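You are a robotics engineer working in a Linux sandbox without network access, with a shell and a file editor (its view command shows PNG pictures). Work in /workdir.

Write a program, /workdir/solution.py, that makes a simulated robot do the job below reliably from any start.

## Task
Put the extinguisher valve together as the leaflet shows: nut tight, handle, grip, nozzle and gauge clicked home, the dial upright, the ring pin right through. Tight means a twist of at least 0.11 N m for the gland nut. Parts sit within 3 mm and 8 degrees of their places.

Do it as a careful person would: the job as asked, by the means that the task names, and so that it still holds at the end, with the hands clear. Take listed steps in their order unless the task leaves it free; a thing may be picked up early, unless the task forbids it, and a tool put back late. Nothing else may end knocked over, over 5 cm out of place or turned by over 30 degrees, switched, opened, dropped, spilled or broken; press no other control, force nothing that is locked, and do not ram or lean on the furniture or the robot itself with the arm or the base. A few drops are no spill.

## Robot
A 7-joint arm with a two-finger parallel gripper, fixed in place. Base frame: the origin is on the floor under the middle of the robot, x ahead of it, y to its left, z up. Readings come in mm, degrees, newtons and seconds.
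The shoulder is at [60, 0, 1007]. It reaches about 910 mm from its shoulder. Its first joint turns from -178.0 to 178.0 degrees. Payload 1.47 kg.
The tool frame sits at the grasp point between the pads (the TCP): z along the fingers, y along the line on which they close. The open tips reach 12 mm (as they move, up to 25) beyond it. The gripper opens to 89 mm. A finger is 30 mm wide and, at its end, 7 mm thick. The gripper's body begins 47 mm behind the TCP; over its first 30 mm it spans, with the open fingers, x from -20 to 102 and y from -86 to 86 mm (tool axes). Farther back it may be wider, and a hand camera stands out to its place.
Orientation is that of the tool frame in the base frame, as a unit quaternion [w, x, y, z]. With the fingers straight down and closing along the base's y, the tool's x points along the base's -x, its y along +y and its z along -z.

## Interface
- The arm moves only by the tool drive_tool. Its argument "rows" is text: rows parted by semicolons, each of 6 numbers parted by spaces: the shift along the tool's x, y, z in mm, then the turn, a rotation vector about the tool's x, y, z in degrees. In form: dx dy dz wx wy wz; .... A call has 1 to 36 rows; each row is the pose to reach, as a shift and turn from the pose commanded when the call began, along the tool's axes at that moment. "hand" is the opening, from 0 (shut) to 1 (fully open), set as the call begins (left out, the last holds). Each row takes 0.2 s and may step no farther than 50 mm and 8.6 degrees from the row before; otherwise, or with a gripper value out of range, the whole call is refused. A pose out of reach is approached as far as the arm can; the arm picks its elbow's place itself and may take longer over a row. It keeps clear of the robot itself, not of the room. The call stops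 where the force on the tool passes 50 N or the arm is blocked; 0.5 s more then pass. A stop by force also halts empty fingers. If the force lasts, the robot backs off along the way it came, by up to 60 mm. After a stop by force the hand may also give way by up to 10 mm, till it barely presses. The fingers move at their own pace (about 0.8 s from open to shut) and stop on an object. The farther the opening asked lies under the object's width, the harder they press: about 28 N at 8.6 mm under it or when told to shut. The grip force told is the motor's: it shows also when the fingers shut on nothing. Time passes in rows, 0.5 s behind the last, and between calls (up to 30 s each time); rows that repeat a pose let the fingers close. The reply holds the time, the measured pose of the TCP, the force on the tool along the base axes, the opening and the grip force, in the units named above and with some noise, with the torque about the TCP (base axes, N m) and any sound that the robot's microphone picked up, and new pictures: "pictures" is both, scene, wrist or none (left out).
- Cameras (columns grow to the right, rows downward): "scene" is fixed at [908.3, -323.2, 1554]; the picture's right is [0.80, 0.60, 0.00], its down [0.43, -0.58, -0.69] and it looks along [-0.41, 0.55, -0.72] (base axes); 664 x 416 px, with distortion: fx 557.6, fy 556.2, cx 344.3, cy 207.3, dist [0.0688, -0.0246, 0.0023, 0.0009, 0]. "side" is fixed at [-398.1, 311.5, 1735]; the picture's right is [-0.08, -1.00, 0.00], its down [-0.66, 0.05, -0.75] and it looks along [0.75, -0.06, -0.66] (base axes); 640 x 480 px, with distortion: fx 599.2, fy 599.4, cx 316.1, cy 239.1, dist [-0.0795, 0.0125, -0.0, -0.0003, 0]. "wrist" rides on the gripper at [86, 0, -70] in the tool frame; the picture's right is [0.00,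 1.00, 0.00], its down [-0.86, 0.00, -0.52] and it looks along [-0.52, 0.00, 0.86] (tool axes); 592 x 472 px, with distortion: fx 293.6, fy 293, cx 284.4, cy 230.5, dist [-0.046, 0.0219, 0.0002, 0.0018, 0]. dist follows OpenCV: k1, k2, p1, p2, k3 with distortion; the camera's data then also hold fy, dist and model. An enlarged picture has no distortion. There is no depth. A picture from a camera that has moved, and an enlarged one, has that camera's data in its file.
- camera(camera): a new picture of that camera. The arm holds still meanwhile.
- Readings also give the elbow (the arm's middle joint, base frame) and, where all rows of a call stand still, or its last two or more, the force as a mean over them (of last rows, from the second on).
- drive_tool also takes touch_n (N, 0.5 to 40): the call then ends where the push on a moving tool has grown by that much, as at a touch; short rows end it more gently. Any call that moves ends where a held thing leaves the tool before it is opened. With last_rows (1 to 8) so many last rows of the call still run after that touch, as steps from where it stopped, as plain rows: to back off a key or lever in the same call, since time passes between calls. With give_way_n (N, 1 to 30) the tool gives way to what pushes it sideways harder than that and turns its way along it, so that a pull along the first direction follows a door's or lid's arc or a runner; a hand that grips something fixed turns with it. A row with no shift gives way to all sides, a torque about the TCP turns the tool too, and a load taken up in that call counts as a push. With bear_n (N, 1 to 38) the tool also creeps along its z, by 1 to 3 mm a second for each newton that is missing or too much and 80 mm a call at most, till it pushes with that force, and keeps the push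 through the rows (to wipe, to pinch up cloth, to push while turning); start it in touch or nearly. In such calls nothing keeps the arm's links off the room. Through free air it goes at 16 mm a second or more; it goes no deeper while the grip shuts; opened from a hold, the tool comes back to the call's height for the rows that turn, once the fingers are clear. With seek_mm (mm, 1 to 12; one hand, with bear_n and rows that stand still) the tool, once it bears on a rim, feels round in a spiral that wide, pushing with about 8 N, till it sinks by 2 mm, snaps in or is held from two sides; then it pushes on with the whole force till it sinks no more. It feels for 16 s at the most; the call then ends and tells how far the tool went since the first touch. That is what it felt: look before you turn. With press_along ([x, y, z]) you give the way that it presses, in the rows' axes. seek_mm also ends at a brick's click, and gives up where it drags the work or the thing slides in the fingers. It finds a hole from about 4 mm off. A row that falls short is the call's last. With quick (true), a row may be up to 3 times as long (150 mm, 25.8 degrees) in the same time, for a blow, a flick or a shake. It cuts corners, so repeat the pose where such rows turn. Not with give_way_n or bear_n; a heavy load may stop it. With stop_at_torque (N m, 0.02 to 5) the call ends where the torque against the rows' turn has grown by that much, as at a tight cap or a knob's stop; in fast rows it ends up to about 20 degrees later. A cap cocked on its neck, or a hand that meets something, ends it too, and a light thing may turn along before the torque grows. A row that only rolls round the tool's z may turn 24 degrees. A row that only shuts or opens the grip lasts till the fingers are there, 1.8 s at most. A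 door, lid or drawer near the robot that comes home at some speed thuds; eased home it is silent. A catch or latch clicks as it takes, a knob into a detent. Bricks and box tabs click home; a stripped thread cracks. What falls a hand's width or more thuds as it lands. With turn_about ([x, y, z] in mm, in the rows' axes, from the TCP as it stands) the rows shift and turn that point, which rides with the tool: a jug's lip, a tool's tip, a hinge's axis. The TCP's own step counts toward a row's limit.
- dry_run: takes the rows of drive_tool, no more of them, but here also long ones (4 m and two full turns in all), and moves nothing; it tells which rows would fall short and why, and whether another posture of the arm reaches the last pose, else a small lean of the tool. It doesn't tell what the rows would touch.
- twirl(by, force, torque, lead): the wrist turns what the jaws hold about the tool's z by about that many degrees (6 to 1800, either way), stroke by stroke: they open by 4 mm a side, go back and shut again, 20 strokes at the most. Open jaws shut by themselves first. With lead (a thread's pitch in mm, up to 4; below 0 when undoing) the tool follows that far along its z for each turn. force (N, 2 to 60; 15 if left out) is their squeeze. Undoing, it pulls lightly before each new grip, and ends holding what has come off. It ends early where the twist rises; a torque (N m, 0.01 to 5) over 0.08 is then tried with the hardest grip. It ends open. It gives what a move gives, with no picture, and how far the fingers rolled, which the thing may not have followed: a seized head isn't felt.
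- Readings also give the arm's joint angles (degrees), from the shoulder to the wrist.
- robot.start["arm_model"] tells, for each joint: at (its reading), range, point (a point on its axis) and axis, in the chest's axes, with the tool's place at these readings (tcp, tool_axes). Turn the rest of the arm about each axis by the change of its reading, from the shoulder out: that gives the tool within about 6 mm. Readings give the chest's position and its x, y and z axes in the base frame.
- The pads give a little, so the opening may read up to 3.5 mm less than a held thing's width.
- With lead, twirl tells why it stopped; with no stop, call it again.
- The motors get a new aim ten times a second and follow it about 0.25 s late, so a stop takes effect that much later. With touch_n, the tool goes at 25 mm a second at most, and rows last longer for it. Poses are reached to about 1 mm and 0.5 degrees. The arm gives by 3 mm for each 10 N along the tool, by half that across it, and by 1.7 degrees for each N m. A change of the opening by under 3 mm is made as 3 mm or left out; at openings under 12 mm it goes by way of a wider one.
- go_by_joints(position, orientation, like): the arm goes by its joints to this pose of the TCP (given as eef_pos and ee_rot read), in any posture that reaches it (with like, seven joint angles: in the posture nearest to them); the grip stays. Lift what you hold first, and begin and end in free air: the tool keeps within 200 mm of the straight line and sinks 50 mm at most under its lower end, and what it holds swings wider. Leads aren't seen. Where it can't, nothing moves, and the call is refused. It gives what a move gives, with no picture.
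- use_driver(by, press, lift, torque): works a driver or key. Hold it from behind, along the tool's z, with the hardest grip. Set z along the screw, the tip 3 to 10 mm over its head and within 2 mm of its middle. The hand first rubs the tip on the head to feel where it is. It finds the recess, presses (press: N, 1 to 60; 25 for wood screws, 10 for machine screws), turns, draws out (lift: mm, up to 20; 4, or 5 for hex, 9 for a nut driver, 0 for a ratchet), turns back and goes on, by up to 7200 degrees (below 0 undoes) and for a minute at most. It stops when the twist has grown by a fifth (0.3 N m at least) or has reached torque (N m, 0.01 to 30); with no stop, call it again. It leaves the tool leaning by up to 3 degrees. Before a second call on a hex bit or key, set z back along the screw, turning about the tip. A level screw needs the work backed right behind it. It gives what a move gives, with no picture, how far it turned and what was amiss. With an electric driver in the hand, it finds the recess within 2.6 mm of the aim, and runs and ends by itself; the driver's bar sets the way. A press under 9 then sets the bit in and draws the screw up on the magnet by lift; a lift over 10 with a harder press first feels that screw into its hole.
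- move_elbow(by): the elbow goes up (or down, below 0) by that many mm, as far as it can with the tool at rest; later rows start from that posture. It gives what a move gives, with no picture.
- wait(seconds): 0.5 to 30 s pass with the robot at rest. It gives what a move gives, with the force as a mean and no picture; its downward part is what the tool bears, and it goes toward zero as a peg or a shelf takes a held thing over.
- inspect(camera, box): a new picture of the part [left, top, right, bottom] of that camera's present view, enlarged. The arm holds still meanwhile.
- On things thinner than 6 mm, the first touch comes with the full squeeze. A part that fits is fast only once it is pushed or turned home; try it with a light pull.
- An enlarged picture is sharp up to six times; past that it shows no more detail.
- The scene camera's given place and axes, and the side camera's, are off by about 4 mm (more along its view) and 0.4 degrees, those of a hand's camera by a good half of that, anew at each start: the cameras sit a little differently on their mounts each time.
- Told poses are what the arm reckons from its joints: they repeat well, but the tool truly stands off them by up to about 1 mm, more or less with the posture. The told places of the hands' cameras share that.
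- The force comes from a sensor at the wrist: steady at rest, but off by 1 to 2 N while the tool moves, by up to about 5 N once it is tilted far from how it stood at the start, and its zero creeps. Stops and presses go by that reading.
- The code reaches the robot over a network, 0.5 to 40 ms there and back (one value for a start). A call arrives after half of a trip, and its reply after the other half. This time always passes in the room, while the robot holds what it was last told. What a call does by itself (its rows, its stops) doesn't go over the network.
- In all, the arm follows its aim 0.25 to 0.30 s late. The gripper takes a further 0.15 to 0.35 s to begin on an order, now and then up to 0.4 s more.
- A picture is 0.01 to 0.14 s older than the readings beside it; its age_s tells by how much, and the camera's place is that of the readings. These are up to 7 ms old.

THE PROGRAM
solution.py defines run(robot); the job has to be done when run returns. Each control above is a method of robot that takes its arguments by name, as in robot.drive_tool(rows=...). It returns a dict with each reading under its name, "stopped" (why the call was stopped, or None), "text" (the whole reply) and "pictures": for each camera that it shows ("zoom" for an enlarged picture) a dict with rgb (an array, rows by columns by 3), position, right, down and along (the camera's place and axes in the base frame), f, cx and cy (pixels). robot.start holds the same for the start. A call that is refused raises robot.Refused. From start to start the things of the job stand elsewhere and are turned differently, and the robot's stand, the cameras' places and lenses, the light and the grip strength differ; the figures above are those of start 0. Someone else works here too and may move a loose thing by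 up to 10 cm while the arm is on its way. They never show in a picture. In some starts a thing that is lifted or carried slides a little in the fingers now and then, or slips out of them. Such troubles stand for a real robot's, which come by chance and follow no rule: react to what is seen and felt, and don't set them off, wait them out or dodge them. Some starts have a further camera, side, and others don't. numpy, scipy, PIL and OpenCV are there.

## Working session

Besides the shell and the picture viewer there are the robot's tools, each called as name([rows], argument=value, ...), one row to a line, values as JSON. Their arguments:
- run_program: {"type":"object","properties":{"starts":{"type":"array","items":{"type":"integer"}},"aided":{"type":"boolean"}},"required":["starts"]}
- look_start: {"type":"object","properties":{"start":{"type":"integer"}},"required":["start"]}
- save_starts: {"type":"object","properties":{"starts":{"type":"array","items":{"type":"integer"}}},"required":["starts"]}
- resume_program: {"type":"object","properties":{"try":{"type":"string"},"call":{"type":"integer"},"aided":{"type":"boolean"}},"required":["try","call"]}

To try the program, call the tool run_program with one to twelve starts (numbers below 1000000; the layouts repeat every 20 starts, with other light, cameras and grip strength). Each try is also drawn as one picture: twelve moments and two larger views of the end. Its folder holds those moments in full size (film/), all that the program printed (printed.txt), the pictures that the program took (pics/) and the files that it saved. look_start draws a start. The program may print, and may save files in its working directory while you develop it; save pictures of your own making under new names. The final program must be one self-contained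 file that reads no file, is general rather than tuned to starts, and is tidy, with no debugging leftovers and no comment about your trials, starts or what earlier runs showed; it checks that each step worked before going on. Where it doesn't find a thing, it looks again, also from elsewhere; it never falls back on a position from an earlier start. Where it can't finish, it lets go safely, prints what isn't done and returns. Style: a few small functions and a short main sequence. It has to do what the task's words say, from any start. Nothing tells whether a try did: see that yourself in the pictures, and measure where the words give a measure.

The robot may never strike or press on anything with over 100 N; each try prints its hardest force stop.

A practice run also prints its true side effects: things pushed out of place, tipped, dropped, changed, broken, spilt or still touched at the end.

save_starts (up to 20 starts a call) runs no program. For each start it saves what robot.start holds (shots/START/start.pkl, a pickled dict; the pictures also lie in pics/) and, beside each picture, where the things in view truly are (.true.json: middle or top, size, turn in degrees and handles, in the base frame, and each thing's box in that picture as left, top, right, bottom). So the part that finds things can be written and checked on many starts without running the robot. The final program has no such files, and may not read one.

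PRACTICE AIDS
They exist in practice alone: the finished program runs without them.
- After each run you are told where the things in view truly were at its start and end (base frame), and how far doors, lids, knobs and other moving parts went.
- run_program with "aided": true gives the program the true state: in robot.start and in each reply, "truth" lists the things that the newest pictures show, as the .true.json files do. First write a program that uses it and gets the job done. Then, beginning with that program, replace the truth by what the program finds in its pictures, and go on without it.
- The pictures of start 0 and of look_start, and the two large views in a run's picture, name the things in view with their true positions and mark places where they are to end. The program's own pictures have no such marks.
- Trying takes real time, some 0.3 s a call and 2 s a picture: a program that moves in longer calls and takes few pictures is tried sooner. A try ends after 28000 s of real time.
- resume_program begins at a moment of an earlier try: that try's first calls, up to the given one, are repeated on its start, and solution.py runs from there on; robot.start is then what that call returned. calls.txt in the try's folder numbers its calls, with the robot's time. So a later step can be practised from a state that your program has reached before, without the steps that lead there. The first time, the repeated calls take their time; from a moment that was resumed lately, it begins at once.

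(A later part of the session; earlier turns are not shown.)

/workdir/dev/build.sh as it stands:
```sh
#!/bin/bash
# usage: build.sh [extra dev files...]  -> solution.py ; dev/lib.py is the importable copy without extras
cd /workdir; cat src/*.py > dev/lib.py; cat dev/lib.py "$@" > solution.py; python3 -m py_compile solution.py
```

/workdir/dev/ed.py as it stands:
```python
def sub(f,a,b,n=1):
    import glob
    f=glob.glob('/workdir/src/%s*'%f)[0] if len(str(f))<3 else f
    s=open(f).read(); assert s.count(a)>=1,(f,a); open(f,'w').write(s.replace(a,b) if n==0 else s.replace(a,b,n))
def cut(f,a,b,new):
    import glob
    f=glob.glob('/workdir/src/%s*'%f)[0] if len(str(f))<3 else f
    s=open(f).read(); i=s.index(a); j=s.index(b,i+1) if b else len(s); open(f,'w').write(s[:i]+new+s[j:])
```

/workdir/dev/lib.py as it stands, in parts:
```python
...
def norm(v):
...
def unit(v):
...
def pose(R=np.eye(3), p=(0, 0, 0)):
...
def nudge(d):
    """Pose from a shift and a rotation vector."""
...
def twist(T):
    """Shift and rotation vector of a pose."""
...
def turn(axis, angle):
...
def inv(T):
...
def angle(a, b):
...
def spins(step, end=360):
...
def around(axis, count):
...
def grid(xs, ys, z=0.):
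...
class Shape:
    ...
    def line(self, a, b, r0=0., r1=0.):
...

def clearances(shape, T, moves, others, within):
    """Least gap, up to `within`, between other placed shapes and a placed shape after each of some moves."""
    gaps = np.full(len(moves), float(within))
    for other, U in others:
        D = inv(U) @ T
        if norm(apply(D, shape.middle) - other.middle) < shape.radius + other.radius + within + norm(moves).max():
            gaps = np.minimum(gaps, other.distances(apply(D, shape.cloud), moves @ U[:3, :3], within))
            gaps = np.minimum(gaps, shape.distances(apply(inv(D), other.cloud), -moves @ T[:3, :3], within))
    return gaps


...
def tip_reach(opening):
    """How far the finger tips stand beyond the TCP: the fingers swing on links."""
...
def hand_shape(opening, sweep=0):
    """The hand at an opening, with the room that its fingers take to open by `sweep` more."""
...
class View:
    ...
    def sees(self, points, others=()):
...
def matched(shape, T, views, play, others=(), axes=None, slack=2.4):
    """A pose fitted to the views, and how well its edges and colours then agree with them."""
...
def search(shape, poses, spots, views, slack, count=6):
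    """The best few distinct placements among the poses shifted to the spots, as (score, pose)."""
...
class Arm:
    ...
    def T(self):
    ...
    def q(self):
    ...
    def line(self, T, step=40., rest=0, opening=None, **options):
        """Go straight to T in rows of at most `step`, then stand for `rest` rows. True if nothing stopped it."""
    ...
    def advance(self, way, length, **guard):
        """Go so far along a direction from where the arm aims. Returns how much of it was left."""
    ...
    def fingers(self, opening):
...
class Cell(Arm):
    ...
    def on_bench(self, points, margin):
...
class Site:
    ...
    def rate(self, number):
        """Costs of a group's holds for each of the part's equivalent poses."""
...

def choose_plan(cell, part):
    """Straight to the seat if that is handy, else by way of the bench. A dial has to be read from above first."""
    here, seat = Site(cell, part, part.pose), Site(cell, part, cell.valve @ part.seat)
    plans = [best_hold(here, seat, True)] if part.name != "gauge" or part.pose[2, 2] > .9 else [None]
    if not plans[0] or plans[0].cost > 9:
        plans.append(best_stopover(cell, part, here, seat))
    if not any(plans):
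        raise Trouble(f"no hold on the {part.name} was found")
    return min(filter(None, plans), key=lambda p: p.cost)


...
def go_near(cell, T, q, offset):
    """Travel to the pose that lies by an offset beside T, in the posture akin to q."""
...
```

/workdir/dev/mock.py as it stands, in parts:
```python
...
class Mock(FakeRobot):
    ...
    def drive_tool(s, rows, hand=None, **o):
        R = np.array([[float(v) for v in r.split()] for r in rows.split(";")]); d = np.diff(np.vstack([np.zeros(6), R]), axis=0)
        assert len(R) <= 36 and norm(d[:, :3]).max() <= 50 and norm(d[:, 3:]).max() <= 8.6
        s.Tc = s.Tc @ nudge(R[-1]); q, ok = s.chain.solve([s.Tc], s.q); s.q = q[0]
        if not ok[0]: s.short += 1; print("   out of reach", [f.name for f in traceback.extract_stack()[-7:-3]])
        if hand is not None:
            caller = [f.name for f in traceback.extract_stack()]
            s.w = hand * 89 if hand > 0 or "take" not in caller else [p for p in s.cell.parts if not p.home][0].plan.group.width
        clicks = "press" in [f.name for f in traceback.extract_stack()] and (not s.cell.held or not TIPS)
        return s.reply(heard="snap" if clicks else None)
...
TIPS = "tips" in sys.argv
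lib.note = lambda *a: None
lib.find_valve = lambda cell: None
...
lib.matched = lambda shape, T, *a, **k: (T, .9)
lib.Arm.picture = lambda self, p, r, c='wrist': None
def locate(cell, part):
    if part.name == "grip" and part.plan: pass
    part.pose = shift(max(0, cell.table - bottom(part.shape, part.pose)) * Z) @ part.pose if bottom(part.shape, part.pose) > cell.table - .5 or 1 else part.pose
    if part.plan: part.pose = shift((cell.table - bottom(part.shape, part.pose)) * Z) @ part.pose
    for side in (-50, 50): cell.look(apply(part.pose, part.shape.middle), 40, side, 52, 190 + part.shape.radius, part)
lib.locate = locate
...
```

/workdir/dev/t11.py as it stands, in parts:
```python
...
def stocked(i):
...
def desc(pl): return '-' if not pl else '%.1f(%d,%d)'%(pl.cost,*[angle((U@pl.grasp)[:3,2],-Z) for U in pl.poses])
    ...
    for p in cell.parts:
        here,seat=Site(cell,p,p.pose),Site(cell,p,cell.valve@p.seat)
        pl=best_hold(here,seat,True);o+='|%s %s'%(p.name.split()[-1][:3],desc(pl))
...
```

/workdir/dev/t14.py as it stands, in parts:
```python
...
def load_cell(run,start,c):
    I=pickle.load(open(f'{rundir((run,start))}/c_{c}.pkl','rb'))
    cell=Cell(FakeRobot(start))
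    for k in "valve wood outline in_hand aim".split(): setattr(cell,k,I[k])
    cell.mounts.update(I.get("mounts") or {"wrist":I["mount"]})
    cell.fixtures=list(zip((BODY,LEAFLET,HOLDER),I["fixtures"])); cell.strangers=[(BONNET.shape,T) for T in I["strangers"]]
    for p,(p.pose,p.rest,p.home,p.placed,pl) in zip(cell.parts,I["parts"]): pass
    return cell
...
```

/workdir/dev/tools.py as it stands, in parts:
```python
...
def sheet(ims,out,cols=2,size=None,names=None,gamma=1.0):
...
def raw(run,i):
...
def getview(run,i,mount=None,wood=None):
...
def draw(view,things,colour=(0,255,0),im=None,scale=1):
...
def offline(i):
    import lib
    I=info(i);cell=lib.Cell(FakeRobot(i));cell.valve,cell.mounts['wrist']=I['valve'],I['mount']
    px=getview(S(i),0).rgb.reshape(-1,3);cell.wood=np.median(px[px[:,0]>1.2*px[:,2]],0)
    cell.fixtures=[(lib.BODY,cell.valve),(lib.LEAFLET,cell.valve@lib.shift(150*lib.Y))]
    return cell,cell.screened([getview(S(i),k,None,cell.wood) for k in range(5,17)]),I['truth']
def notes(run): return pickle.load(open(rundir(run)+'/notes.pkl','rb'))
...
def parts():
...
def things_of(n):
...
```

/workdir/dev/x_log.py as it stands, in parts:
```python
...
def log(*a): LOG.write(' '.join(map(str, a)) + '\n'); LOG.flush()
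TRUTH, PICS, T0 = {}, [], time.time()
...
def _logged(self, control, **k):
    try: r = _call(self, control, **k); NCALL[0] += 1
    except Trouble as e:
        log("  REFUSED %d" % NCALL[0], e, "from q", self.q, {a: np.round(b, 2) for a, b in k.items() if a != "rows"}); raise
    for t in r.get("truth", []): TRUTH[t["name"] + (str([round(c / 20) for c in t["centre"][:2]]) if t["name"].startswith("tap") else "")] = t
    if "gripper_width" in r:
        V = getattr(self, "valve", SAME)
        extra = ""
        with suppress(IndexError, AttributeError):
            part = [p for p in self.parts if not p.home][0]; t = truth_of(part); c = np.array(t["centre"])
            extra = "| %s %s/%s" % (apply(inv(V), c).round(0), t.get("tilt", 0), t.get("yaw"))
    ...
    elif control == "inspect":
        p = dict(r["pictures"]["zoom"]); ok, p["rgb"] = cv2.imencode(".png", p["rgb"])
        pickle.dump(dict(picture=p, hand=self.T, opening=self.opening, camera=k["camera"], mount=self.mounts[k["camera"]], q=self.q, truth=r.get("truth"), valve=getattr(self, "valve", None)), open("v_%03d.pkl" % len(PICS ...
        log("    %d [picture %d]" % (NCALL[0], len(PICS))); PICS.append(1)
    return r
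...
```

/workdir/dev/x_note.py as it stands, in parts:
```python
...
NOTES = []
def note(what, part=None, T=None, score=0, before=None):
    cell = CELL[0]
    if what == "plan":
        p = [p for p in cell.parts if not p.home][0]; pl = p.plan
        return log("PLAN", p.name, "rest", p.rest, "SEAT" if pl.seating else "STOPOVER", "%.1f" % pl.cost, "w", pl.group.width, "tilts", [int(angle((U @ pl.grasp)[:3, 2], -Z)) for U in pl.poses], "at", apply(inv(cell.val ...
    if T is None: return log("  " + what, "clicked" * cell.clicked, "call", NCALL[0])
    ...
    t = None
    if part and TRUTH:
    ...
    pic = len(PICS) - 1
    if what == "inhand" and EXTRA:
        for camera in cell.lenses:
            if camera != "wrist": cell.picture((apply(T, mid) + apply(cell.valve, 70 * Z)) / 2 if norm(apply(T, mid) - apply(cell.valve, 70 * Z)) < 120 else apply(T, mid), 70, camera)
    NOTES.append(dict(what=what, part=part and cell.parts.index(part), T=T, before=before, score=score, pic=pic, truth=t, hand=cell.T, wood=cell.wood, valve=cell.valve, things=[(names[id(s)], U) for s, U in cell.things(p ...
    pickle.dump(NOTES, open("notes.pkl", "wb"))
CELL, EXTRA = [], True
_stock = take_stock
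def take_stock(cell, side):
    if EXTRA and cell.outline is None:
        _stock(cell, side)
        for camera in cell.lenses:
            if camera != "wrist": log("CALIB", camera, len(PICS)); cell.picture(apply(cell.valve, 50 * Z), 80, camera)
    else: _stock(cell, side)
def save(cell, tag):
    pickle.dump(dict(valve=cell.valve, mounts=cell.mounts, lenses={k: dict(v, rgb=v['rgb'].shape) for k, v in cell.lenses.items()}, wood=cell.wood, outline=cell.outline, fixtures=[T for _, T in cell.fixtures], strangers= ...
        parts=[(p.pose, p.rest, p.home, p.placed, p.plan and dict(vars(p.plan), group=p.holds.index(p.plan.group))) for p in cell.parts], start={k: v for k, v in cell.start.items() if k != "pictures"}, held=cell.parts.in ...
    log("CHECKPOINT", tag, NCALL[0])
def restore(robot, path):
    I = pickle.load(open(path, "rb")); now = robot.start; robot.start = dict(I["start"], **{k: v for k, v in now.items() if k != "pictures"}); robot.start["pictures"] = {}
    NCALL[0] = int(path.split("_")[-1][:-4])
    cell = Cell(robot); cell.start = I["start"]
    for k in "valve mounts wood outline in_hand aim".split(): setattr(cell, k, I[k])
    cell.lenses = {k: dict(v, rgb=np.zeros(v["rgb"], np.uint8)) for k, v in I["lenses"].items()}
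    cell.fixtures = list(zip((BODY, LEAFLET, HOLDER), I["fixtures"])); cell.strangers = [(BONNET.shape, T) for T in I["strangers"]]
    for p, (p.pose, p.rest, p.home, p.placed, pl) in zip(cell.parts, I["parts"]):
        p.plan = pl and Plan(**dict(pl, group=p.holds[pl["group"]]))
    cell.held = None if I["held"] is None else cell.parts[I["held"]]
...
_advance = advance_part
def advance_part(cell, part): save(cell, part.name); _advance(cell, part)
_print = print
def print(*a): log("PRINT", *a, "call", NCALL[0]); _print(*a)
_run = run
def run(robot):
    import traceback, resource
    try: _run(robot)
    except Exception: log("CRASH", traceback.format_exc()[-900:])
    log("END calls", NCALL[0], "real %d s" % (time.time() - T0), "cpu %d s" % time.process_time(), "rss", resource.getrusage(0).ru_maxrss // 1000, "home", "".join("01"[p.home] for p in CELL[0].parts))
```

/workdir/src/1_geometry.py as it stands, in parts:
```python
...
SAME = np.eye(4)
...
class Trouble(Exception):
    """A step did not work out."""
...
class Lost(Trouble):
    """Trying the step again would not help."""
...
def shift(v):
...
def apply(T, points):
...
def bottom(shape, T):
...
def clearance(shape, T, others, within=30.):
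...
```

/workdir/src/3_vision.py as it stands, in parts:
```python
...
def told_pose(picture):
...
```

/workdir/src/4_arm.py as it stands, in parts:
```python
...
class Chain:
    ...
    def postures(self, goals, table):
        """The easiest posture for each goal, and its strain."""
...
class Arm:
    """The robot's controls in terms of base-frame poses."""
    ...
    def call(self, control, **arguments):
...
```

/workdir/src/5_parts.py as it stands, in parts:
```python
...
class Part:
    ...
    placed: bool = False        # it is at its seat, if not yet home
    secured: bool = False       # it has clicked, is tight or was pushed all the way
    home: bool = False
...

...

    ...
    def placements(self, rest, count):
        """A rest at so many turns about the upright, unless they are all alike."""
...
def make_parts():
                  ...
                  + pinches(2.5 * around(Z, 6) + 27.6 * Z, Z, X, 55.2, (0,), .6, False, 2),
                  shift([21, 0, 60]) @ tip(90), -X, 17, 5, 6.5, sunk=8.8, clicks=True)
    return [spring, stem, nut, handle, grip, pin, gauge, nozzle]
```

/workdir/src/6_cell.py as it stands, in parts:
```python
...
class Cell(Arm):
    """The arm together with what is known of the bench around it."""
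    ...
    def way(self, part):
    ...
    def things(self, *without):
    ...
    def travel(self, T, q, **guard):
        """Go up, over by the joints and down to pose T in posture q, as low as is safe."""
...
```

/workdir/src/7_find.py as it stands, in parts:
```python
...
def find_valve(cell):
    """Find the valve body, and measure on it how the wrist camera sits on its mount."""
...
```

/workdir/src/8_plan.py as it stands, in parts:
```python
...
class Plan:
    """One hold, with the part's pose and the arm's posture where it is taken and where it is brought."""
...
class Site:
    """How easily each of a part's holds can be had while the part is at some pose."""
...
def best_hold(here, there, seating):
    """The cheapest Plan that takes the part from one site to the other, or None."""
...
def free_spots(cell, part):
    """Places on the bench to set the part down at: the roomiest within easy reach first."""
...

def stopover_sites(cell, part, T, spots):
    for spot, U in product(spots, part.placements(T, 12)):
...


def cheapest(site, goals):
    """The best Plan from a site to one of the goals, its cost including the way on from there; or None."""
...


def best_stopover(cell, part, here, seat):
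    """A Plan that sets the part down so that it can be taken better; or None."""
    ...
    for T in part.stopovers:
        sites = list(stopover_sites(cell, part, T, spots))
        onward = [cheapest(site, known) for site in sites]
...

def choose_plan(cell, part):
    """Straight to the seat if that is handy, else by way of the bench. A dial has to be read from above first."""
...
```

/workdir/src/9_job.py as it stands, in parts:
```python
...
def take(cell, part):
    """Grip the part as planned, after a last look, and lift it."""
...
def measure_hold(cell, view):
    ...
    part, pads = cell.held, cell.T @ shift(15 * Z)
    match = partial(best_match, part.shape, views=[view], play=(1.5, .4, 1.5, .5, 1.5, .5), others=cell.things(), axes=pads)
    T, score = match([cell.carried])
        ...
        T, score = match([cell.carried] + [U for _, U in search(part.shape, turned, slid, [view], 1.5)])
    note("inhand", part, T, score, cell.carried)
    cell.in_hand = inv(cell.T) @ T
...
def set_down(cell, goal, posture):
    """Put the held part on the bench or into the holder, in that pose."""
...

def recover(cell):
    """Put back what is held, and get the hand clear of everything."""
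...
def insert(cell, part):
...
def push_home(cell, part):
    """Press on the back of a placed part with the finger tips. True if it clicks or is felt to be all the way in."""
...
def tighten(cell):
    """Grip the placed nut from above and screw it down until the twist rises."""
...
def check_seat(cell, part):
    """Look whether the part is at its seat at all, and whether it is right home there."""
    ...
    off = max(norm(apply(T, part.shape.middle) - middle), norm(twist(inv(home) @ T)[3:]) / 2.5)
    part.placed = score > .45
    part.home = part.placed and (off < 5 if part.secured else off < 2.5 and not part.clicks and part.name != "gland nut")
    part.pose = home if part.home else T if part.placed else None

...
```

```bash
cd /workdir && cat > /tmp/e.py <<'EOF'
from ed import *
sub(9,'''    part.placed = score > .45
    part.home = part.placed and (off < 5 if part.secured else off < 2.5 and not part.clicks and part.name != "gland nut")
''','''    fast = part.secured or not (part.clicks or part.name == "gland nut")
    part.placed = score > .45
    part.home = part.placed and fast and off < (4.5 if part.clicks else 2.5)
''')
cut(9,'def advance_part',None,'''def advance_part(cell, part):
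    """Bring the part one stage nearer to being home."""
    if part.placed:
        part.secured = tighten(cell) if part.name == "gland nut" else push_home(cell, part)
    else:
        locate(cell, part)
        part.plan, part.secured = choose_plan(cell, part), False
        note("plan")
        take(cell, part)
        if not part.plan.seating:
            return set_down(cell, part.plan.poses[1], part.plan.postures[1])
        part.secured = insert(cell, part)
    check_seat(cell, part)


def install(cell, part):
    """Work on one part until it is home, putting right what goes wrong."""
    troubles = 0
    for _ in range(18):
        try:
            if part.pose is None and part.plan and part.plan.seating:
                check_seat(cell, part)
            if part.home:
                return
            advance_part(cell, part)
        except Lost:
            raise
        except Trouble as trouble:
            print(f"{trouble}; trying again")
            recover(cell)
            troubles += 1
            if part.plan:
                part.plan.group.costs = part.plan.group.costs + 1
            if troubles % 3 == 0 and not part.placed:
                take_stock(cell, 25 * (-1) ** troubles)
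    raise Lost(f"the {part.name} could not be fitted")


def run(robot):
    cell = Cell(robot)
    parked = cell.T, cell.q
    try:
        find_valve(cell)
        take_stock(cell, 0)
        for part in cell.parts:
            install(cell, part)
        for part in cell.parts[3:-1]:       # see that the later steps have loosened nothing
            check_seat(cell, part)
            install(cell, part)
    except Trouble as trouble:
        print(f"Stopped: {trouble}. Not done: {', '.join(p.name for p in cell.parts if not p.home)}.")
        recover(cell)
    with suppress(Trouble):
        cell.travel(*parked)
''')
sub(5,"# it has clicked, is tight or was pushed all the way","# it has clicked, is tight or was felt to be all the way in")
sub(5,"shift([21, 0, 60]) @ tip(90), -X, 17, 5, 6.5,","shift([21, 0, 60]) @ tip(90), -X, 17, 5, 6.8,")
sub('dev/x_log.py','camera=k["camera"], mount=self.mounts[k["camera"]]','camera=k["camera"], mount=self.mount')
cut('dev/x_note.py','    if what == "inhand" and EXTRA:','    NOTES.append','')
cut('dev/x_note.py','CELL, EXTRA','def save','CELL = []\n')
sub('dev/x_note.py',"mounts=cell.mounts, lenses={k: dict(v, rgb=v['rgb'].shape) for k, v in cell.lenses.items()}","mount=cell.mount, lenses={k: dict(v, rgb=v['rgb'].shape) for k, v in cell.robot.start['pictures'].items()}")
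sub('dev/x_note.py','"valve mounts wood outline in_hand aim".split(): setattr(cell, k, I[k])\n    cell.lenses =','"valve wood outline in_hand aim".split(): setattr(cell, k, I[k])\n    cell.mount = I["mount"] if "mount" in I else I["mounts"]["wrist"]\n    robot.start["pictures"] =')
sub('dev/x_note.py','p.plan = pl and Plan(**dict(pl, group=p.holds[pl["group"]]))','p.plan = pl and Plan(**dict(pl, group=p.holds[min(pl["group"], len(p.holds) - 1)])); p.secured = p.home')
sub('dev/t14.py','''cell.mounts.update(I.get("mounts") or {"wrist":I["mount"]})''','''cell.mount=I["mount"] if "mount" in I else I["mounts"]["wrist"]''')
sub('dev/tools.py',"cell.mounts['wrist']","cell.mount")
sub('dev/t11.py',"Site(cell,p,cell.valve@p.seat)","Site(cell,p,cell.valve@p.seat,1.5*p.clicks*cell.way(p))")
sub('dev/mock.py',"190 + part.shape.radius, part)","190 + part.shape.radius, subject=part)")
sub('dev/mock.py',"lib.Arm.picture = lambda self, p, r, c='wrist': None","class V: T = SAME\nlib.Arm.picture = lambda self, p, r: V()")
EOF
dev/py /tmp/e.py && bash dev/build.sh dev/x_log.py dev/x_note.py && cat > dev/t21.py <<'EOF'
from t11 import *
for i in map(int,sys.argv[1:]):
    cell=stocked(i); o='%2d'%i
    for p in cell.parts:
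        if p.name in ('grip','ring pin','gauge','nozzle'):
            here,seat=Site(cell,p,p.pose),Site(cell,p,cell.valve@p.seat,1.5*p.clicks*cell.way(p))
            pl=best_hold(here,seat,True); o+=' |%s %s'%(p.name[:3],desc(pl))
            if pl:
                H=hand_shape(pl.group.width); o+=' gap %.1f'%clearance(H,pl.poses[1]@pl.grasp,cell.things(p),9)
                if p.name=='grip': c=apply(pl.grasp,[(x,0,tip_reach(27.8)) for x in (-15,15)])[:,[0,2]]; o+=' tips %s'%c.round(0).astype(int).tolist()
        p.pose=cell.valve@shift(p.settles*p.way)@p.seat;p.home=True
    print(o,flush=True)
EOF
dev/py dev/t21.py $(seq 0 19)
```

```text
 0 |gri 3.8(16,15) gap 4.5 tips [[14, 8], [-15, 15]] |rin 3.0(16,89) gap 8.2 |gau 2.0(29,75) gap 5.5 |noz 2.3(44,52) gap 7.8
 1 |gri 3.6(15,15) gap 4.5 tips [[-15, 15], [14, 8]] |rin 2.8(16,90) gap 8.2 |gau 2.2(38,80) gap 5.6 |noz 2.2(45,52) gap 7.8
 2 |gri 5.3(0,0) gap 4.0 tips [[-15, 11], [15, 11]] |rin 2.6(17,89) gap 8.2 |gau 2.5(15,77) gap 5.6 |noz 3.2(15,20) gap 7.5
 3 |gri 6.1(13,14) gap 4.5 tips [[-15, 15], [14, 8]] |rin 3.9(29,89) gap 4.7 |gau 3.1(30,69) gap 5.6 |noz 3.1(15,19) gap 7.5
 4 |gri 3.6(15,14) gap 4.5 tips [[-15, 15], [14, 8]] |rin 2.9(14,89) gap 8.2 |gau 3.3(44,79) gap 5.7 |noz 2.8(40,46) gap 7.4
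 5 |gri 3.6(14,14) gap 4.5 tips [[-15, 15], [14, 8]] |rin 3.8(29,89) gap 4.7 |gau 2.3(29,75) gap 5.5 |noz 2.9(40,44) gap 8.5
 6 |gri 5.1(19,15) gap 4.5 tips [[14, 8], [-15, 15]] |rin 4.2(29,89) gap 4.7 |gau 4.0(45,79) gap 5.7 |noz 3.2(15,20) gap 7.5
 7 |gri 4.7(14,15) gap 4.5 tips [[14, 8], [-15, 15]] |rin 4.2(27,89) gap 4.7 |gau 2.4(37,80) gap 5.6 |noz -
 8 |gri 5.8(0,0) gap 4.0 tips [[15, 11], [-15, 11]] |rin 2.6(12,89) gap 8.2 |gau 6.0(45,79) gap 5.7 |noz 5.2(15,24) gap 4.4
 9 |gri 3.8(15,14) gap 4.5 tips [[14, 8], [-15, 15]] |rin 2.9(16,89) gap 8.2 |gau 3.4(44,79) gap 5.7 |noz 3.9(15,19) gap 7.5
10 |gri 5.2(0,0) gap 4.0 tips [[15, 11], [-15, 11]] |rin 4.2(28,89) gap 4.7 |gau 2.4(38,80) gap 5.6 |noz 2.5(40,45) gap 8.5
11 |gri 4.6(17,14) gap 4.5 tips [[14, 8], [-15, 15]] |rin 4.5(43,89) gap 3.2 |gau 3.9(38,80) gap 5.6 |noz 3.2(41,60) gap 9.0
12 |gri 3.8(19,15) gap 4.5 tips [[-15, 15], [14, 8]] |rin 3.4(12,89) gap 8.2 |gau 2.4(37,57) gap 5.6 |noz -
13 |gri 4.0(1,0) gap 4.0 tips [[15, 11], [-15, 11]] |rin 2.9(14,90) gap 8.2 |gau - |noz -
14 |gri 3.6(15,15) gap 4.5 tips [[-15, 15], [14, 8]] |rin 3.8(28,89) gap 4.7 |gau 4.9(15,79) gap 5.6 |noz 3.2(15,20) gap 7.5
15 |gri 3.6(15,14) gap 4.5 tips [[-15, 15], [14, 8]] |rin 3.4(13,89) gap 8.2 |gau 3.6(51,46) gap 5.5 |noz -
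16 |gri 4.0(0,0) gap 4.0 tips [[15, 11], [-15, 11]] |rin 3.7(17,89) gap 8.2 |gau 2.2(28,75) gap 5.5 |noz 2.6(41,44) gap 8.5
17 |gri 4.7(0,0) gap 4.0 tips [[-15, 11], [15, 11]] |rin 3.6(28,89) gap 4.7 |gau 3.5(29,75) gap 5.4 |noz -
18 |gri 6.8(44,45) gap 3.5 tips [[28, 26], [7, 4]] |rin 2.7(13,89) gap 8.2 |gau 3.8(14,75) gap 5.5 |noz 2.0(44,44) gap 7.8
19 |gri 3.7(16,14) gap 4.5 tips [[-15, 15], [14, 8]] |rin 3.0(13,89) gap 8.2 |gau 2.1(29,75) gap 5.5 |noz 2.4(44,44) gap 7.8
```

```bash
cd /workdir && cat > dev/t22.py <<'EOF'
"""empty bore score; in-hand search on slid cases"""
from tools import *
from lib import *
sp=parts()[0]
for s in (0,2,3,5,13,18):
    r=(24,s); N=notes(r); V=N[0]['valve']; v=getview(r,2,raw(r,6)['mount'],N[0]['wood'])
    print(s,'empty %.2f'%matched(sp.shape,V@shift(64*Z),[v],(2,2,2,3,3,3))[1],end=' ')
print()
for s in (2,13,18,3):
  r=(24,s)
  for n in notes(r):
    if n['what']!='inhand' or n['score']>.65: continue
    p=parts()[n['part']]; v=getview(r,n['pic'],None,n['wood']); pads=n['hand']@shift(15*Z); C=n['before']
    match=partial(best_match,p.shape,views=[v],play=(1.5,.4,1.5,.5,1.5,.5),others=things_of(n),axes=pads)
    turned=[pose(pads[:3,:3])@turn(Y,a)@inv(pads)@C for a in range(-32,33,4)]
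    slid=apply(pads,grid(range(-14,15,2),range(-14,15,2))[:,[0,2,1]])
    T0,s0=match([C]); T,sc=match([C]+[U for _,U in search(p.shape,turned,slid,[v],1.5)])
    e=lambda T:((n['truth']['centre']-apply(T,p.shape.middle))@pads[:3,:3]).round(1)
    print(s,p.name,'%.2f'%s0,e(T0),'-> %.2f'%sc,e(T),twist(inv(pads)@T@inv(C)@pads)[[0,2,4]].round(1))
EOF
dev/py dev/t22.py
```

```text
0 empty 0.37 2 empty 0.33 3 empty 0.41 5 empty 0.41 13 empty 0.39 18 empty 0.42 
2 spring 0.61 [ 1.  -0.2 -0.7] -> 0.81 [-13.6  -0.4 -11.2] [ 9.7 11.8 32. ]
2 handle 0.35 [ 9.4 -0.9 50.3] -> 0.49 [-5.  -0.9 43.2] [14.  11.9  8. ]
2 handle 0.31 [19.6  0.4 38.1] -> 0.52 [14.2  0.4 17. ] [ 12.1   5.9 -27.8]
2 ring pin 0.22 [ 0.9 -0.2 -4.9] -> 0.65 [-27.9  -0.5   5.8] [ 14. -10.  28.]
2 nozzle 0.57 [ 0.7 -0.4  0.2] -> 0.66 [ 19.7  -0.5 -14.3] [-14.   14.3 -24. ]
13 spring 0.62 [ 1.  -0.2 -1.6] -> 0.62 [ 1.  -0.2 -1.6] [ 0.3  0.3 -0.1]
13 stem 0.58 [-0.1 -0.1  0.4] -> 0.75 [ -9.2  -0.1 -12.7] [ 13.9  14.1 -20.2]
13 gland nut 0.48 [-1.3 -0.1  1.4] -> 0.48 [-1.3 -0.1  1.4] [0.  0.  0.1]
13 ring pin 0.56 [-0.8 -0.4 -1. ] -> 0.90 [ 11.3  -0.1 -11.3] [-14.2  10.    3.9]
13 gauge 0.70 [-0.4  1.4 -0.3] -> 0.70 [-0.4  1.4 -0.3] [-0.6 -0.3 -0.1]
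13 gauge 0.63 [ 0.2  0.  -0.2] -> 0.63 [ 0.2  0.  -0.2] [0.5 0.5 0.1]
18 handle 0.59 [0.8 0.4 0.1] -> 0.59 [0.8 0.4 0.1] [0.7 0.5 1. ]
3 spring 0.61 [1.3 0.1 0.3] -> 0.71 [  3.3   0.1 -12.6] [-4.7 13.4 27.8]
```

```bash
cd /workdir && cat > dev/t22.py <<'EOF'
"""in-hand multi-start on low scores, and on artificial slides"""
from tools import *
from lib import *
rng=np.random.default_rng(0)
def hold(p,v,pads,C,things):
    match=partial(matched,p.shape,views=[v],play=(1.5,.4,1.5,.5,1.5,.5),others=things,axes=pads)
    T0,s0=match(C); T,sc=T0,s0
    if s0<.5:
        shown=lambda U:v.sees(apply(U,p.shape.cloud)).mean()
        sl=[(x,0,z,0,a,0) for x,z,a in product((-8,-4,0,4,8),(-8,-4,0,4,8),(-8,0,8)) if norm(np.array([x,z,a/2]))<10]
        F=[(match(pads@nudge(d)@inv(pads)@C),d) for d in sl]
        (T,sc),d=max(F,key=lambda f:f[0][1]*min(1,shown(f[0][0])/shown(C))-.012*norm(np.array(f[1])*[1,1,1,1,.5,1]))
    return T0,s0,T,sc
for s in (2,5,0):
  r=(24,s)
  for n in notes(r):
    if n['what']!='inhand': continue
    p=parts()[n['part']]; v=getview(r,n['pic'],None,n['wood']); pads=n['hand']@shift(15*Z)
    real=n['score']<.42
    d=np.zeros(6) if real else np.array([rng.uniform(-6,6),0,rng.uniform(-7,7),0,rng.uniform(-8,8),0])
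    C=pads@nudge(d)@inv(pads)@(n['before'] if real else n['T'])
    T0,s0,T,sc=hold(p,v,pads,C,things_of(n))
    ref=n['truth']['centre'] if real else apply(n['T'],p.shape.middle)
    e=lambda T:((ref-apply(T,p.shape.middle))@pads[:3,:3])[[0,2]].round(0)
    print(s,p.name[-6:],d[[0,2,4]].round(0),'%.2f'%s0,e(T0),'-> %.2f'%sc,e(T),'%.0f'%twist(inv(pads)@T@inv(n['T'])@pads)[4])
EOF
time dev/py dev/t22.py
```

```text
2 spring [ 2. -3. -7.] 0.60 [-1.  2.] -> 0.60 [-1.  2.] -7
2 stem [-6.  4.  7.] 0.82 [ 4. -4.] -> 0.82 [ 4. -4.] 7
2 nd nut [1. 3. 1.] 0.59 [-2. -3.] -> 0.59 [-2. -3.] 1
2 handle [ 5.  4. -8.] 0.36 [-2. -1.] -> 0.72 [-1.  0.] -0
2 handle [0. 0. 0.] 0.35 [ 9. 50.] -> 0.49 [15. 46.] -8
2 handle [0. 0. 0.] 0.31 [20. 38.] -> 0.46 [25. 34.] -8
2 handle [ 4. -7.  4.] 0.65 [-4.  5.] -> 0.65 [-4.  5.] 3
2 grip [-4.  5.  1.] 0.85 [ 3. -5.] -> 0.85 [ 3. -5.] 1
2 ng pin [0. 0. 0.] 0.22 [ 1. -5.] -> 0.51 [-7.  3.] 8
2 gauge [-2. -1. -8.] 0.71 [3. 0.] -> 0.71 [3. 0.] -7
2 nozzle [-5.  2.  2.] 0.56 [ 4. -2.] -> 0.56 [ 4. -2.] 2
5 spring [ 1. -2.  8.] 0.73 [-3.  1.] -> 0.73 [-3.  1.] 8
5 stem [6. 3. 2.] 0.81 [-7. -3.] -> 0.81 [-7. -3.] 3
5 nd nut [ 2. -2. -6.] 0.60 [-1.  2.] -> 0.60 [-1.  2.] -6
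5 handle [ 3.  0. -3.] 0.82 [-1.  1.] -> 0.82 [-1.  1.] -3
5 handle [-0.  5.  7.] 0.78 [-1. -9.] -> 0.78 [-1. -9.] 7
5 grip [-2.  1. -3.] 0.79 [ 2. -3.] -> 0.79 [ 2. -3.] -3
5 ng pin [ 1. -2. -2.] 0.84 [-0.  2.] -> 0.84 [-0.  2.] -2
5 gauge [ 5. -4.  2.] 0.68 [-5.  4.] -> 0.68 [-5.  4.] 2
5 nozzle [-5.  5.  5.] 0.90 [ 3. -5.] -> 0.90 [ 3. -5.] 5
0 spring [-3.  5. -7.] 0.69 [ 4. -6.] -> 0.69 [ 4. -6.] -7
0 stem [-2. -5. -1.] 0.64 [2. 5.] -> 0.64 [2. 5.] -0
0 nd nut [ 4. -4. -7.] 0.73 [-3.  4.] -> 0.73 [-3.  4.] -7
0 handle [-1. -4. -7.] 0.46 [1. 3.] -> 0.77 [ 0. -1.] 1
0 handle [ 1. -3.  3.] 0.47 [-2.  1.] -> 0.74 [-1. -2.] 2
0 grip [-4.  6. -2.] 0.68 [ 5. -7.] -> 0.68 [ 5. -7.] -2
0 ng pin [-5.  2.  7.] 0.90 [ 1. -2.] -> 0.90 [ 1. -2.] 7
0 ng pin [-1.  6. -0.] 0.89 [ 1. -6.] -> 0.89 [ 1. -6.] 0
0 ng pin [-1.  2.  8.] 0.59 [-3. -1.] -> 0.59 [-3. -1.] 8
0 gauge [ 5. -1.  4.] 0.66 [-5.  1.] -> 0.66 [-5.  1.] 4
0 nozzle [-0.  0.  5.] 0.64 [-1. -1.] -> 0.64 [-1. -1.] 4
real	0m17.488s
user	0m17.222s
sys	0m0.126s
```

```bash
cd /workdir && cat > /tmp/e.py <<'EOF'
from ed import *
cut(9,'    match = partial(best_match','    note("inhand"','''    T, score = matched(part.shape, cell.carried, [view], (1.5, .4, 1.5, .5, 1.5, .5), cell.things(), pads)
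''')
sub(9,"part.placed = score > .45","part.placed = score > (.52 if hidden else .45)")
cut(9,'def recover(cell)','    with suppress(Trouble):\n        if cell.held:\n            cell.advance','''def put_back(cell, part):
    """Set the held part down the way it was taken up; if that was from the holder, on a free spot of the bench."""
    T = part.plan.poses[0]
    if bottom(part.shape, T) > cell.table + 2:
        T = next((stood(part, T, spot) for spot in free_spots(cell, part)), T)
    set_down(cell, T, part.plan.postures[0])


def recover(cell):
    """Put back what is held, and get the hand clear of everything."""
    with suppress(Trouble):
        if cell.held:
            put_back(cell, cell.held)
''')
cut(8,'def stopover_sites','def cheapest','''def stood(part, T, spot):
    """The pose, turned like T, in which the part stands on a spot."""
    return shift(spot - apply(T, part.shape.middle) * [1, 1, 0] - bottom(part.shape, T) * Z) @ T


''')
sub(8,"sites = list(stopover_sites(cell, part, T, spots))","sites = [Site(cell, part, stood(part, U, spot)) for spot, U in product(spots, part.placements(T, 12))]")
sub('dev/x_note.py','    NOTES.append','''    if what == "inhand" and EXTRA: fixed_pictures(cell, (apply(T, mid) + apply(cell.valve, 70 * Z)) / 2 if norm(apply(T, mid) - apply(cell.valve, 70 * Z)) < 120 else apply(T, mid), 70)
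    NOTES.append''')
sub('dev/x_note.py','CELL = []\n','''CELL, EXTRA = [], True
def fixed_pictures(cell, point, radius, tag=None):
    for camera, lens in cell.robot.start["pictures"].items():
        if camera == "wrist": continue
        local = apply(inv(told_pose(lens)), point); size = np.array(lens["rgb"].shape[1::-1])
        half = size * np.clip(lens["f"] * radius / max(local[2], 1) / size[1], 1 / 12, .49)
        middle = np.clip([lens["cx"], lens["cy"]] + lens["f"] * local[:2] / max(local[2], 1), half, size - half)
        if tag: log(tag, camera, len(PICS))
        cell.call("inspect", camera=camera, box=[int(v) for v in np.r_[middle - half, middle + half]])
_stock = take_stock
def take_stock(cell, side):
    first = cell.outline is None
    _stock(cell, side)
    if EXTRA and first: fixed_pictures(cell, apply(cell.valve, 50 * Z), 80, "CALIB")
''')
EOF
dev/py /tmp/e.py && bash dev/build.sh dev/x_log.py dev/x_note.py && (dev/py dev/mock.py 0 7 13 & dev/py dev/mock.py 1 12 tips; wait)
```

```text
the grip did not go in; trying again
the grip did not go in; trying again
the grip did not go in; trying again
the grip did not go in; trying again
the grip did not go in; trying again
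the grip did not go in; trying again
the grip did not go in; trying again
the grip did not go in; trying again
the grip did not go in; trying again
the grip did not go in; trying again
the grip did not go in; trying again
the grip did not go in; trying again
the grip did not go in; trying again
the grip did not go in; trying again
the grip did not go in; trying again
the grip did not go in; trying again
the grip did not go in; trying again
the grip did not go in; trying again
Stopped: the grip could not be fitted. Not done: grip, ring pin, gauge, nozzle.Traceback (most recent call last):
  File "/workdir/dev/mock.py", line 43, in <module>
    print(i, "".join("01"[p.home] for p in cell.parts), robot.n, "calls %ds" % (time.time() - t), flush=True)
             ~~~~~~~^^^^^^^^^^^^^^^^^^^^^^^^^^^^^^^^^^
  File "/workdir/dev/mock.py", line 43, in <genexpr>
    print(i, "".join("01"[p.home] for p in cell.parts), robot.n, "calls %ds" % (time.time() - t), flush=True)
                     ~~~~^^^^^^^^
TypeError: string indices must be integers, not 'numpy.bool'
Traceback (most recent call last):
  File "/workdir/dev/mock.py", line 43, in <module>
    print(i, "".join("01"[p.home] for p in cell.parts), robot.n, "calls %ds" % (time.time() - t), flush=True)
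             ~~~~~~~^^^^^^^^^^^^^^^^^^^^^^^^^^^^^^^^^^
  File "/workdir/dev/mock.py", line 43, in <genexpr>
    print(i, "".join("01"[p.home] for p in cell.parts), robot.n, "calls %ds" % (time.time() - t), flush=True)
                     ~~~~^^^^^^^^
TypeError: string indices must be integers, not 'numpy.bool'
```

```bash
cd /workdir && sed -i 's/"01"\[p.home\]/"01"[int(p.home)]/' dev/mock.py dev/x_note.py && sed -i 's/(not s.cell.held or not TIPS)/(not s.cell.held or not TIPS or s.cell.held.name == "grip")/' dev/mock.py && bash dev/build.sh dev/x_log.py dev/x_note.py && (dev/py dev/mock.py 0 7 13 & dev/py dev/mock.py 1 12 tips; wait) 2>&1 | uniq -c; sed -n '/CHECKPOINT gauge/,/CHECKPOINT nozzle/p' runs/024_start13/log.txt | grep -v "^    [0-9]" | sed 's/  */ /g; s/\[ /[/g; s/ \]/]/g' | grep -v "host\|^ left\|pressed" | cut -c1-130
```

```text
      1 0 11111111 258 calls 17s
      1 1 11111111 299 calls 19s
      1 7 11111111 252 calls 32s
      1 12 11111111 317 calls 48s
      1 13 11111111 314 calls 61s
CHECKPOINT gauge 563
PRINT no hold on the gauge was found; trying again call 570
CHECKPOINT gauge 570
PRINT no hold on the gauge was found; trying again call 578
CHECKPOINT gauge 578
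PRINT no hold on the gauge was found; trying again call 586
CHECKPOINT gauge 612
PLAN gauge rest 1 STOPOVER 21.1 w 30 tilts [28, 30] at [285. 39. 13.] call 619
 pregrasp gauge p195 0.79 moved [0.7 -0.9 0.1] turn [0.1 -0. 0.] err [-0.4 2.3 1.] tilt 90/92
 REFUSED 630 go_by_joints was refused: it found no way there; nothing moved from q [7.8 45.9 3.2 55.5 -23.2 58.1 -132.5] {'positio
PRINT go_by_joints was refused: it found no way there; nothing moved; trying again call 630
 inhand gauge p196 0.58 moved [0.3 -0.1 0.4] turn [-0.1 0. -0.] err [0. 1.3 0.5] tilt 90/92
CHECKPOINT gauge 641
PLAN gauge rest 1 STOPOVER 21.1 w 30 tilts [27, 30] at [285. 41. 13.] call 650
 pregrasp gauge p201 0.73 moved [0.8 0.6 -0.] turn [0.1 0. 0.] err [0.4 0.9 1.2] tilt 90/92
 inhand gauge p202 0.63 moved [-0.7 0.1 -0.2] turn [-0. -0.1 0.] err [-0. -0. 0.3] tilt 88/90
CHECKPOINT gauge 671
PLAN gauge rest 1 STOPOVER 6.5 w 30 tilts [60, 30] at [-200. -22. 12.] call 680
 pregrasp gauge p207 0.88 moved [0.4 0.1 0.1] turn [0. -0. -0.] err [-1.9 0.9 1.9] tilt 90/90
 inhand gauge p208 0.78 moved [-0. 0.1 -0.2] turn [0. -0.1 -0.] err [0.7 2.3 0.3] tilt 1/0
CHECKPOINT gauge 702
PLAN gauge rest 0 SEAT 1.8 w 30 tilts [12, 79] at [-199. -19. 10.] call 711
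 pregrasp gauge p213 0.85 moved [-0.5 0.5 0.1] turn [0. 0. -0.] err [0. 1. 0.5] tilt 0/4
 inhand gauge p214 0.74 moved [-0.3 -0.7 -0.2] turn [-0. 0. 0.] err [-1.4 -0.4 -0.8] tilt 90/90
 tips at -0.2 call 751
 final gauge p218 0.69 moved [-0.5 -0.7 -0.] turn [0.8 0.8 -0.] err [-0. 1.4 -0.2] tilt 90/91
CHECKPOINT nozzle 773
```

```bash
cd /workdir && cat > dev/t23.py <<'EOF'
"""t23.py RUN START CHECKPOINT PART: replay choose_plan"""
from tools import *
from lib import *
from t14 import load_cell
from t11 import desc
import time
run,start,c,pi=map(int,sys.argv[1:5])
cell=load_cell(run,start,c); p=cell.parts[pi]
print('pose',apply(inv(cell.valve),apply(p.pose,p.shape.middle)).round(0),'axis',(p.pose[:3,2]@cell.valve[:3,:3]).round(2),'r',norm((p.pose[:3,3]-cell.chain.shoulder)[:2]).round(),'bottom',round(bottom(p.shape,p.pose)-cell.table,1),'shoulder',apply(inv(cell.valve),cell.chain.shoulder).round())
print([(apply(inv(cell.valve),apply(T,s.middle)).round(0).tolist()) for s,T in cell.things(p) if norm(apply(T,s.middle)-p.pose[:3,3])<200])
here=Site(cell,p,p.pose)
ok=[(round(float((g.costs+here.rate(n).min(0)).min()),1),int(angle((p.pose@g.grasp)[:3,2],-Z)),int(angle(g.grasp[:3,2],-Z)),int(angle((p.pose@g.grasp)[:3,1],Z))) for n,g in enumerate(p.holds) if np.isfinite(here.rate(n)).any()]
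print(len(p.holds),np.isfinite(here.strain).any(1).sum(),sorted(ok)[:12])
t=time.time()
try: print(desc(choose_plan(cell,p)),time.time()-t)
except Trouble as e: print(e)
EOF
dev/py dev/t23.py 24 13 570 6;  dev/py dev/t23.py 24 13 641 6
```

```text
pose [285.  39.  11.] axis [ 0.96  0.28 -0.03] r 744.0 bottom -3.7 shoulder [-193. -544.  256.]
[[212.0, -12.0, 12.0], [357.0, 120.0, 9.0], [359.0, -20.0, 7.0], [357.0, 50.0, 9.0], [287.0, -4.0, 9.0]]
456 25 []
no hold on the gauge was found
pose [286.  40.  13.] axis [ 0.96  0.27 -0.04] r 745.0 bottom -2.0 shoulder [-193. -544.  256.]
[[209.0, -12.0, 12.0], [358.0, 50.0, 6.0], [357.0, 120.0, 6.0], [356.0, -20.0, 9.0], [286.0, -5.0, 6.0]]
456 25 [(10.5, 27, 119, 89), (10.5, 27, 119, 90), (11.9, 12, 104, 89), (11.9, 12, 104, 90), (12.4, 42, 134, 89)]
20.3(27,30) 14.84415602684021
```

```bash
cd /workdir && cat > /tmp/a.py <<'EOF'
from tools import *
from lib import *
r=(24,13); N=notes(r); V=N[0]['valve']
n=[n for n in N if n['what']=='pregrasp' and n['part']==6][0]
d=raw(r,n['pic']-1); print([(t['name'],apply(inv(V),t['centre']).round().tolist()) for t in d['truth']])
sheet([draw(getview(r,k,None,n['wood']),things_of(n)) for k in (n['pic']-2,n['pic']-1,n['pic']-3)],'v/a.png',3,(480,384))
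EOF
dev/py /tmp/a.py
```

```text
[('valve spring', [-1.0, 2.0, 75.0]), ('valve stem', [-1.0, 1.0, 100.0]), ('ring pin', [-13.0, -10.0, 119.0]), ('gland nut', [-1.0, 1.0, 97.0]), ('carrying handle', [-34.0, 1.0, 104.0]), ('squeeze grip', [-31.0, 1.0, 131.0]), ('pressure gauge', [286.0, 41.0, 14.0]), ('nozzle', [287.0, -3.0, 8.0]), ('tap bonnet', [359.0, -19.0, 8.0]), ('valve parts holder', [211.0, -10.0, 12.0]), ('tap bonnet', [359.0, 51.0, 8.0]), ('tap plunger', [424.0, -9.0, 22.0]), ('tap plunger', [424.0, 51.0, 22.0]), ('tap bonnet', [359.0, 121.0, 8.0]), ('tap spring', [489.0, -9.0, 16.0]), ('tap plunger', [424.0, 112.0, 22.0])]
```

View /workdir/v/a.png

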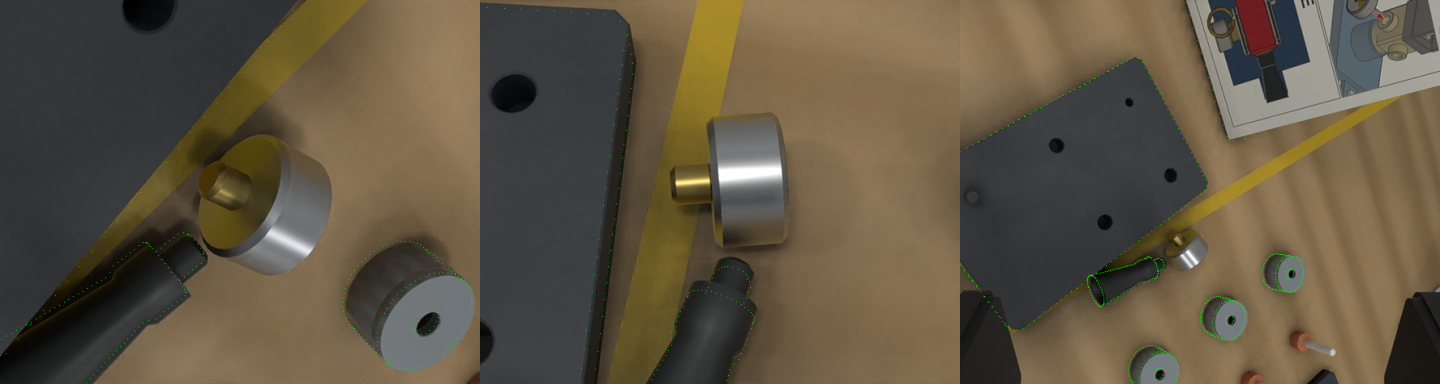

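```bash
cd /workdir && cat > /tmp/e.py <<'EOF'
from ed import *
cut(8,'def choose_plan',None,'''def choose_plan(cell, part, due=True):
    """Straight to the seat if that is due and handy, else by way of the bench. A dial has to be read from above first."""
    here, seat = Site(cell, part, part.pose), Site(cell, part, cell.valve @ part.seat, 1.5 * part.clicks * cell.way(part))
    plans = [best_hold(here, seat, True)] if due and (part.name != "gauge" or part.pose[2, 2] > .9) else [None]
    if not plans[0] or plans[0].cost > 9:
        plans.append(best_stopover(cell, part, here, seat))
    return min(filter(None, plans), key=lambda p: p.cost, default=None)


def next_to_move(cell, part):
    """The part with its plan made; or, if it is hemmed in, a later part that has to be moved away first."""
    locate(cell, part)
    part.plan = choose_plan(cell, part)
    for other in cell.parts[cell.parts.index(part) + 1:] if not part.plan or part.plan.cost > 15 else ():
        if not other.placed and other.pose is not None and clearance(part.shape, part.pose, [(other.shape, other.pose)]) < 20:
            locate(cell, other)
            other.plan = choose_plan(cell, other, due=False)
            if other.plan:
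                return other
    if not part.plan:
        raise Trouble(f"no hold on the {part.name} was found")
    return part


''')
sub(9,'''        locate(cell, part)
        part.plan, part.secured = choose_plan(cell, part), False
        note("plan")
''','''        part = next_to_move(cell, part)
        part.secured = False
        note("plan", part)
''')
sub('dev/x_note.py',"p = [p for p in cell.parts if not p.home][0]; pl = p.plan","p = part; pl = p.plan")
sub('dev/x_log.py',"part = [p for p in self.parts if not p.home][0];","part = self.held or [p for p in self.parts if not p.home][0];")
sub('dev/mock.py',"[p for p in s.cell.parts if not p.home][0].plan.group.width","sys._getframe(5).f_locals['part'].plan.group.width if 'part' in sys._getframe(5).f_locals else s.w")
sub('dev/mock.py',"lib.note = lambda *a: None","lib.note = lambda *a: a[0] == 'plan' and 'v' in sys.argv and print('  plan', a[1].name, a[1].plan.seating, desc(a[1].plan))")
EOF
dev/py /tmp/e.py && bash dev/build.sh dev/x_log.py dev/x_note.py && dev/py dev/mock.py 13 v 2>&1 | tail -20
```

```text
  plan spring True 0.4(3,0)
  plan stem True 0.6(0,0)
  plan gland nut True 2.2(0,0)
  plan handle False 6.2(42,48)
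  plan handle True 0.6(0,0)
  plan grip True 4.0(1,0)
  plan ring pin True 2.9(14,90)
  plan gauge False 18.9(15,15)
  plan gauge False 6.6(59,30)
  plan gauge True 1.9(15,79)
  plan nozzle False 12.6(15,4)
  plan nozzle True 2.6(40,46)
13 11111111 320 calls 75s
```

```bash
cd /workdir && cat > /tmp/e.py <<'EOF'
from ed import *
cut(8,'def next_to_move',None,'')
sub(8,'''def choose_plan(cell, part, due=True):
    """Straight to the seat if that is due and handy, else by way of the bench. A dial has to be read from above first."""''','''def choose_plan(cell, part):
    """Straight to the seat if that is handy, else by way of the bench; or None. A dial has to be read from above first."""''')
sub(8,'''if due and (part.name != "gauge" or part.pose[2, 2] > .9) else''','''if part.name != "gauge" or part.pose[2, 2] > .9 else''')
sub(9,'''        part = next_to_move(cell, part)
        part.secured = False
''','''        locate(cell, part)
        part.plan, part.secured = choose_plan(cell, part), False
        if not part.plan:
            return draw_clear(cell, part)
''')
sub(1,'''def clearances(''','''def foremost(shape, T, way):
    """The middle of what stands out farthest in a direction on a placed shape."""
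    cloud = apply(T, shape.cloud)
    return cloud[cloud @ way > (cloud @ way).max() - 1].mean(0)


def clearances(''')
sub(9,'''def put_back(''','''def draw_clear(cell, part):
    """Draw a part that cannot be gripped towards free room, with the shut finger tips on its top."""
    top, hand, ways = foremost(part.shape, part.pose, Z), hand_shape(0), 25 * around(Z, 16)
    room = clearances(part.shape, part.pose, ways, cell.things(part), 25) - 25 * ~cell.on_bench(top + 2 * ways, 20)
    way = ways[np.argmax(room - ways @ unit(top - cell.chain.shoulder) / 10)]
    turns = [turn(np.cross(top - cell.chain.shoulder, Z), lean) @ turn(X, 180) @ S for lean in (0, 20, 40) for S in spins(30)]
    goals = [shift(top - foremost(hand, R, -Z)) @ R for R in turns]
    postures, strain = cell.chain.postures(goals, cell.table)
    best = np.argmin(strain - [clearance(hand, T, cell.things(part), 10) for T in goals])
    cell.fingers(0)
    go_near(cell, goals[best], postures[best], 20 * Z)
    cell.advance(-Z, 24, touch_n=2)
    cell.line(shift(way - 2 * Z) @ cell.aim, 3)
    cell.advance(Z, 30)
    part.pose = shift(way) @ part.pose


def put_back(''')
sub('dev/mock.py',"sys._getframe(5).f_locals['part'].plan.group.width if 'part' in sys._getframe(5).f_locals else s.w","[p for p in s.cell.parts if not p.home][0].plan.group.width")
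EOF
dev/py /tmp/e.py && cat > dev/e14.py <<'EOF'

EXTRA = False
def run(robot):
    cell = restore(robot, "/workdir/runs/024_start13/c_563.pkl")
    part = cell.parts[6]
    locate(cell, part); draw_clear(cell, part); locate(cell, part); part.plan = choose_plan(cell, part); note("plan", part)
    part = cell.parts[7]; cell.parts[6].home = True
    locate(cell, part); draw_clear(cell, part); locate(cell, part); part.plan = choose_plan(cell, part); note("plan", part)
EOF
bash dev/build.sh dev/x_log.py dev/x_note.py dev/e14.py && dev/py -c "
from t14 import *
import lib
cell=load_cell(24,13,570); p=cell.parts[6]
lib.go_near=lambda c,T,q,o: print('near',apply(inv(c.valve),T[:3,3]).round(0),angle(T[:3,2],-Z).round(),q.round())
cell.fingers=cell.advance=lambda *a,**k:0
cell.line=lambda T,*a,**k: print('way',((T-cell.aim)[:3,3]@cell.valve[:3,:3]).round())
draw_clear(cell,p); draw_clear(cell,cell.parts[7])"
```

```text
near [301.  36.  53.] 20.0 [10. 57. -9. 65. 12. 39. 59.]
way [14. 21. -2.]
near [287. -24.  51.] 20.0 [ -1.  45.   4.  87.  -5.  28. -25.]
way [ 21. -14.  -2.]
```

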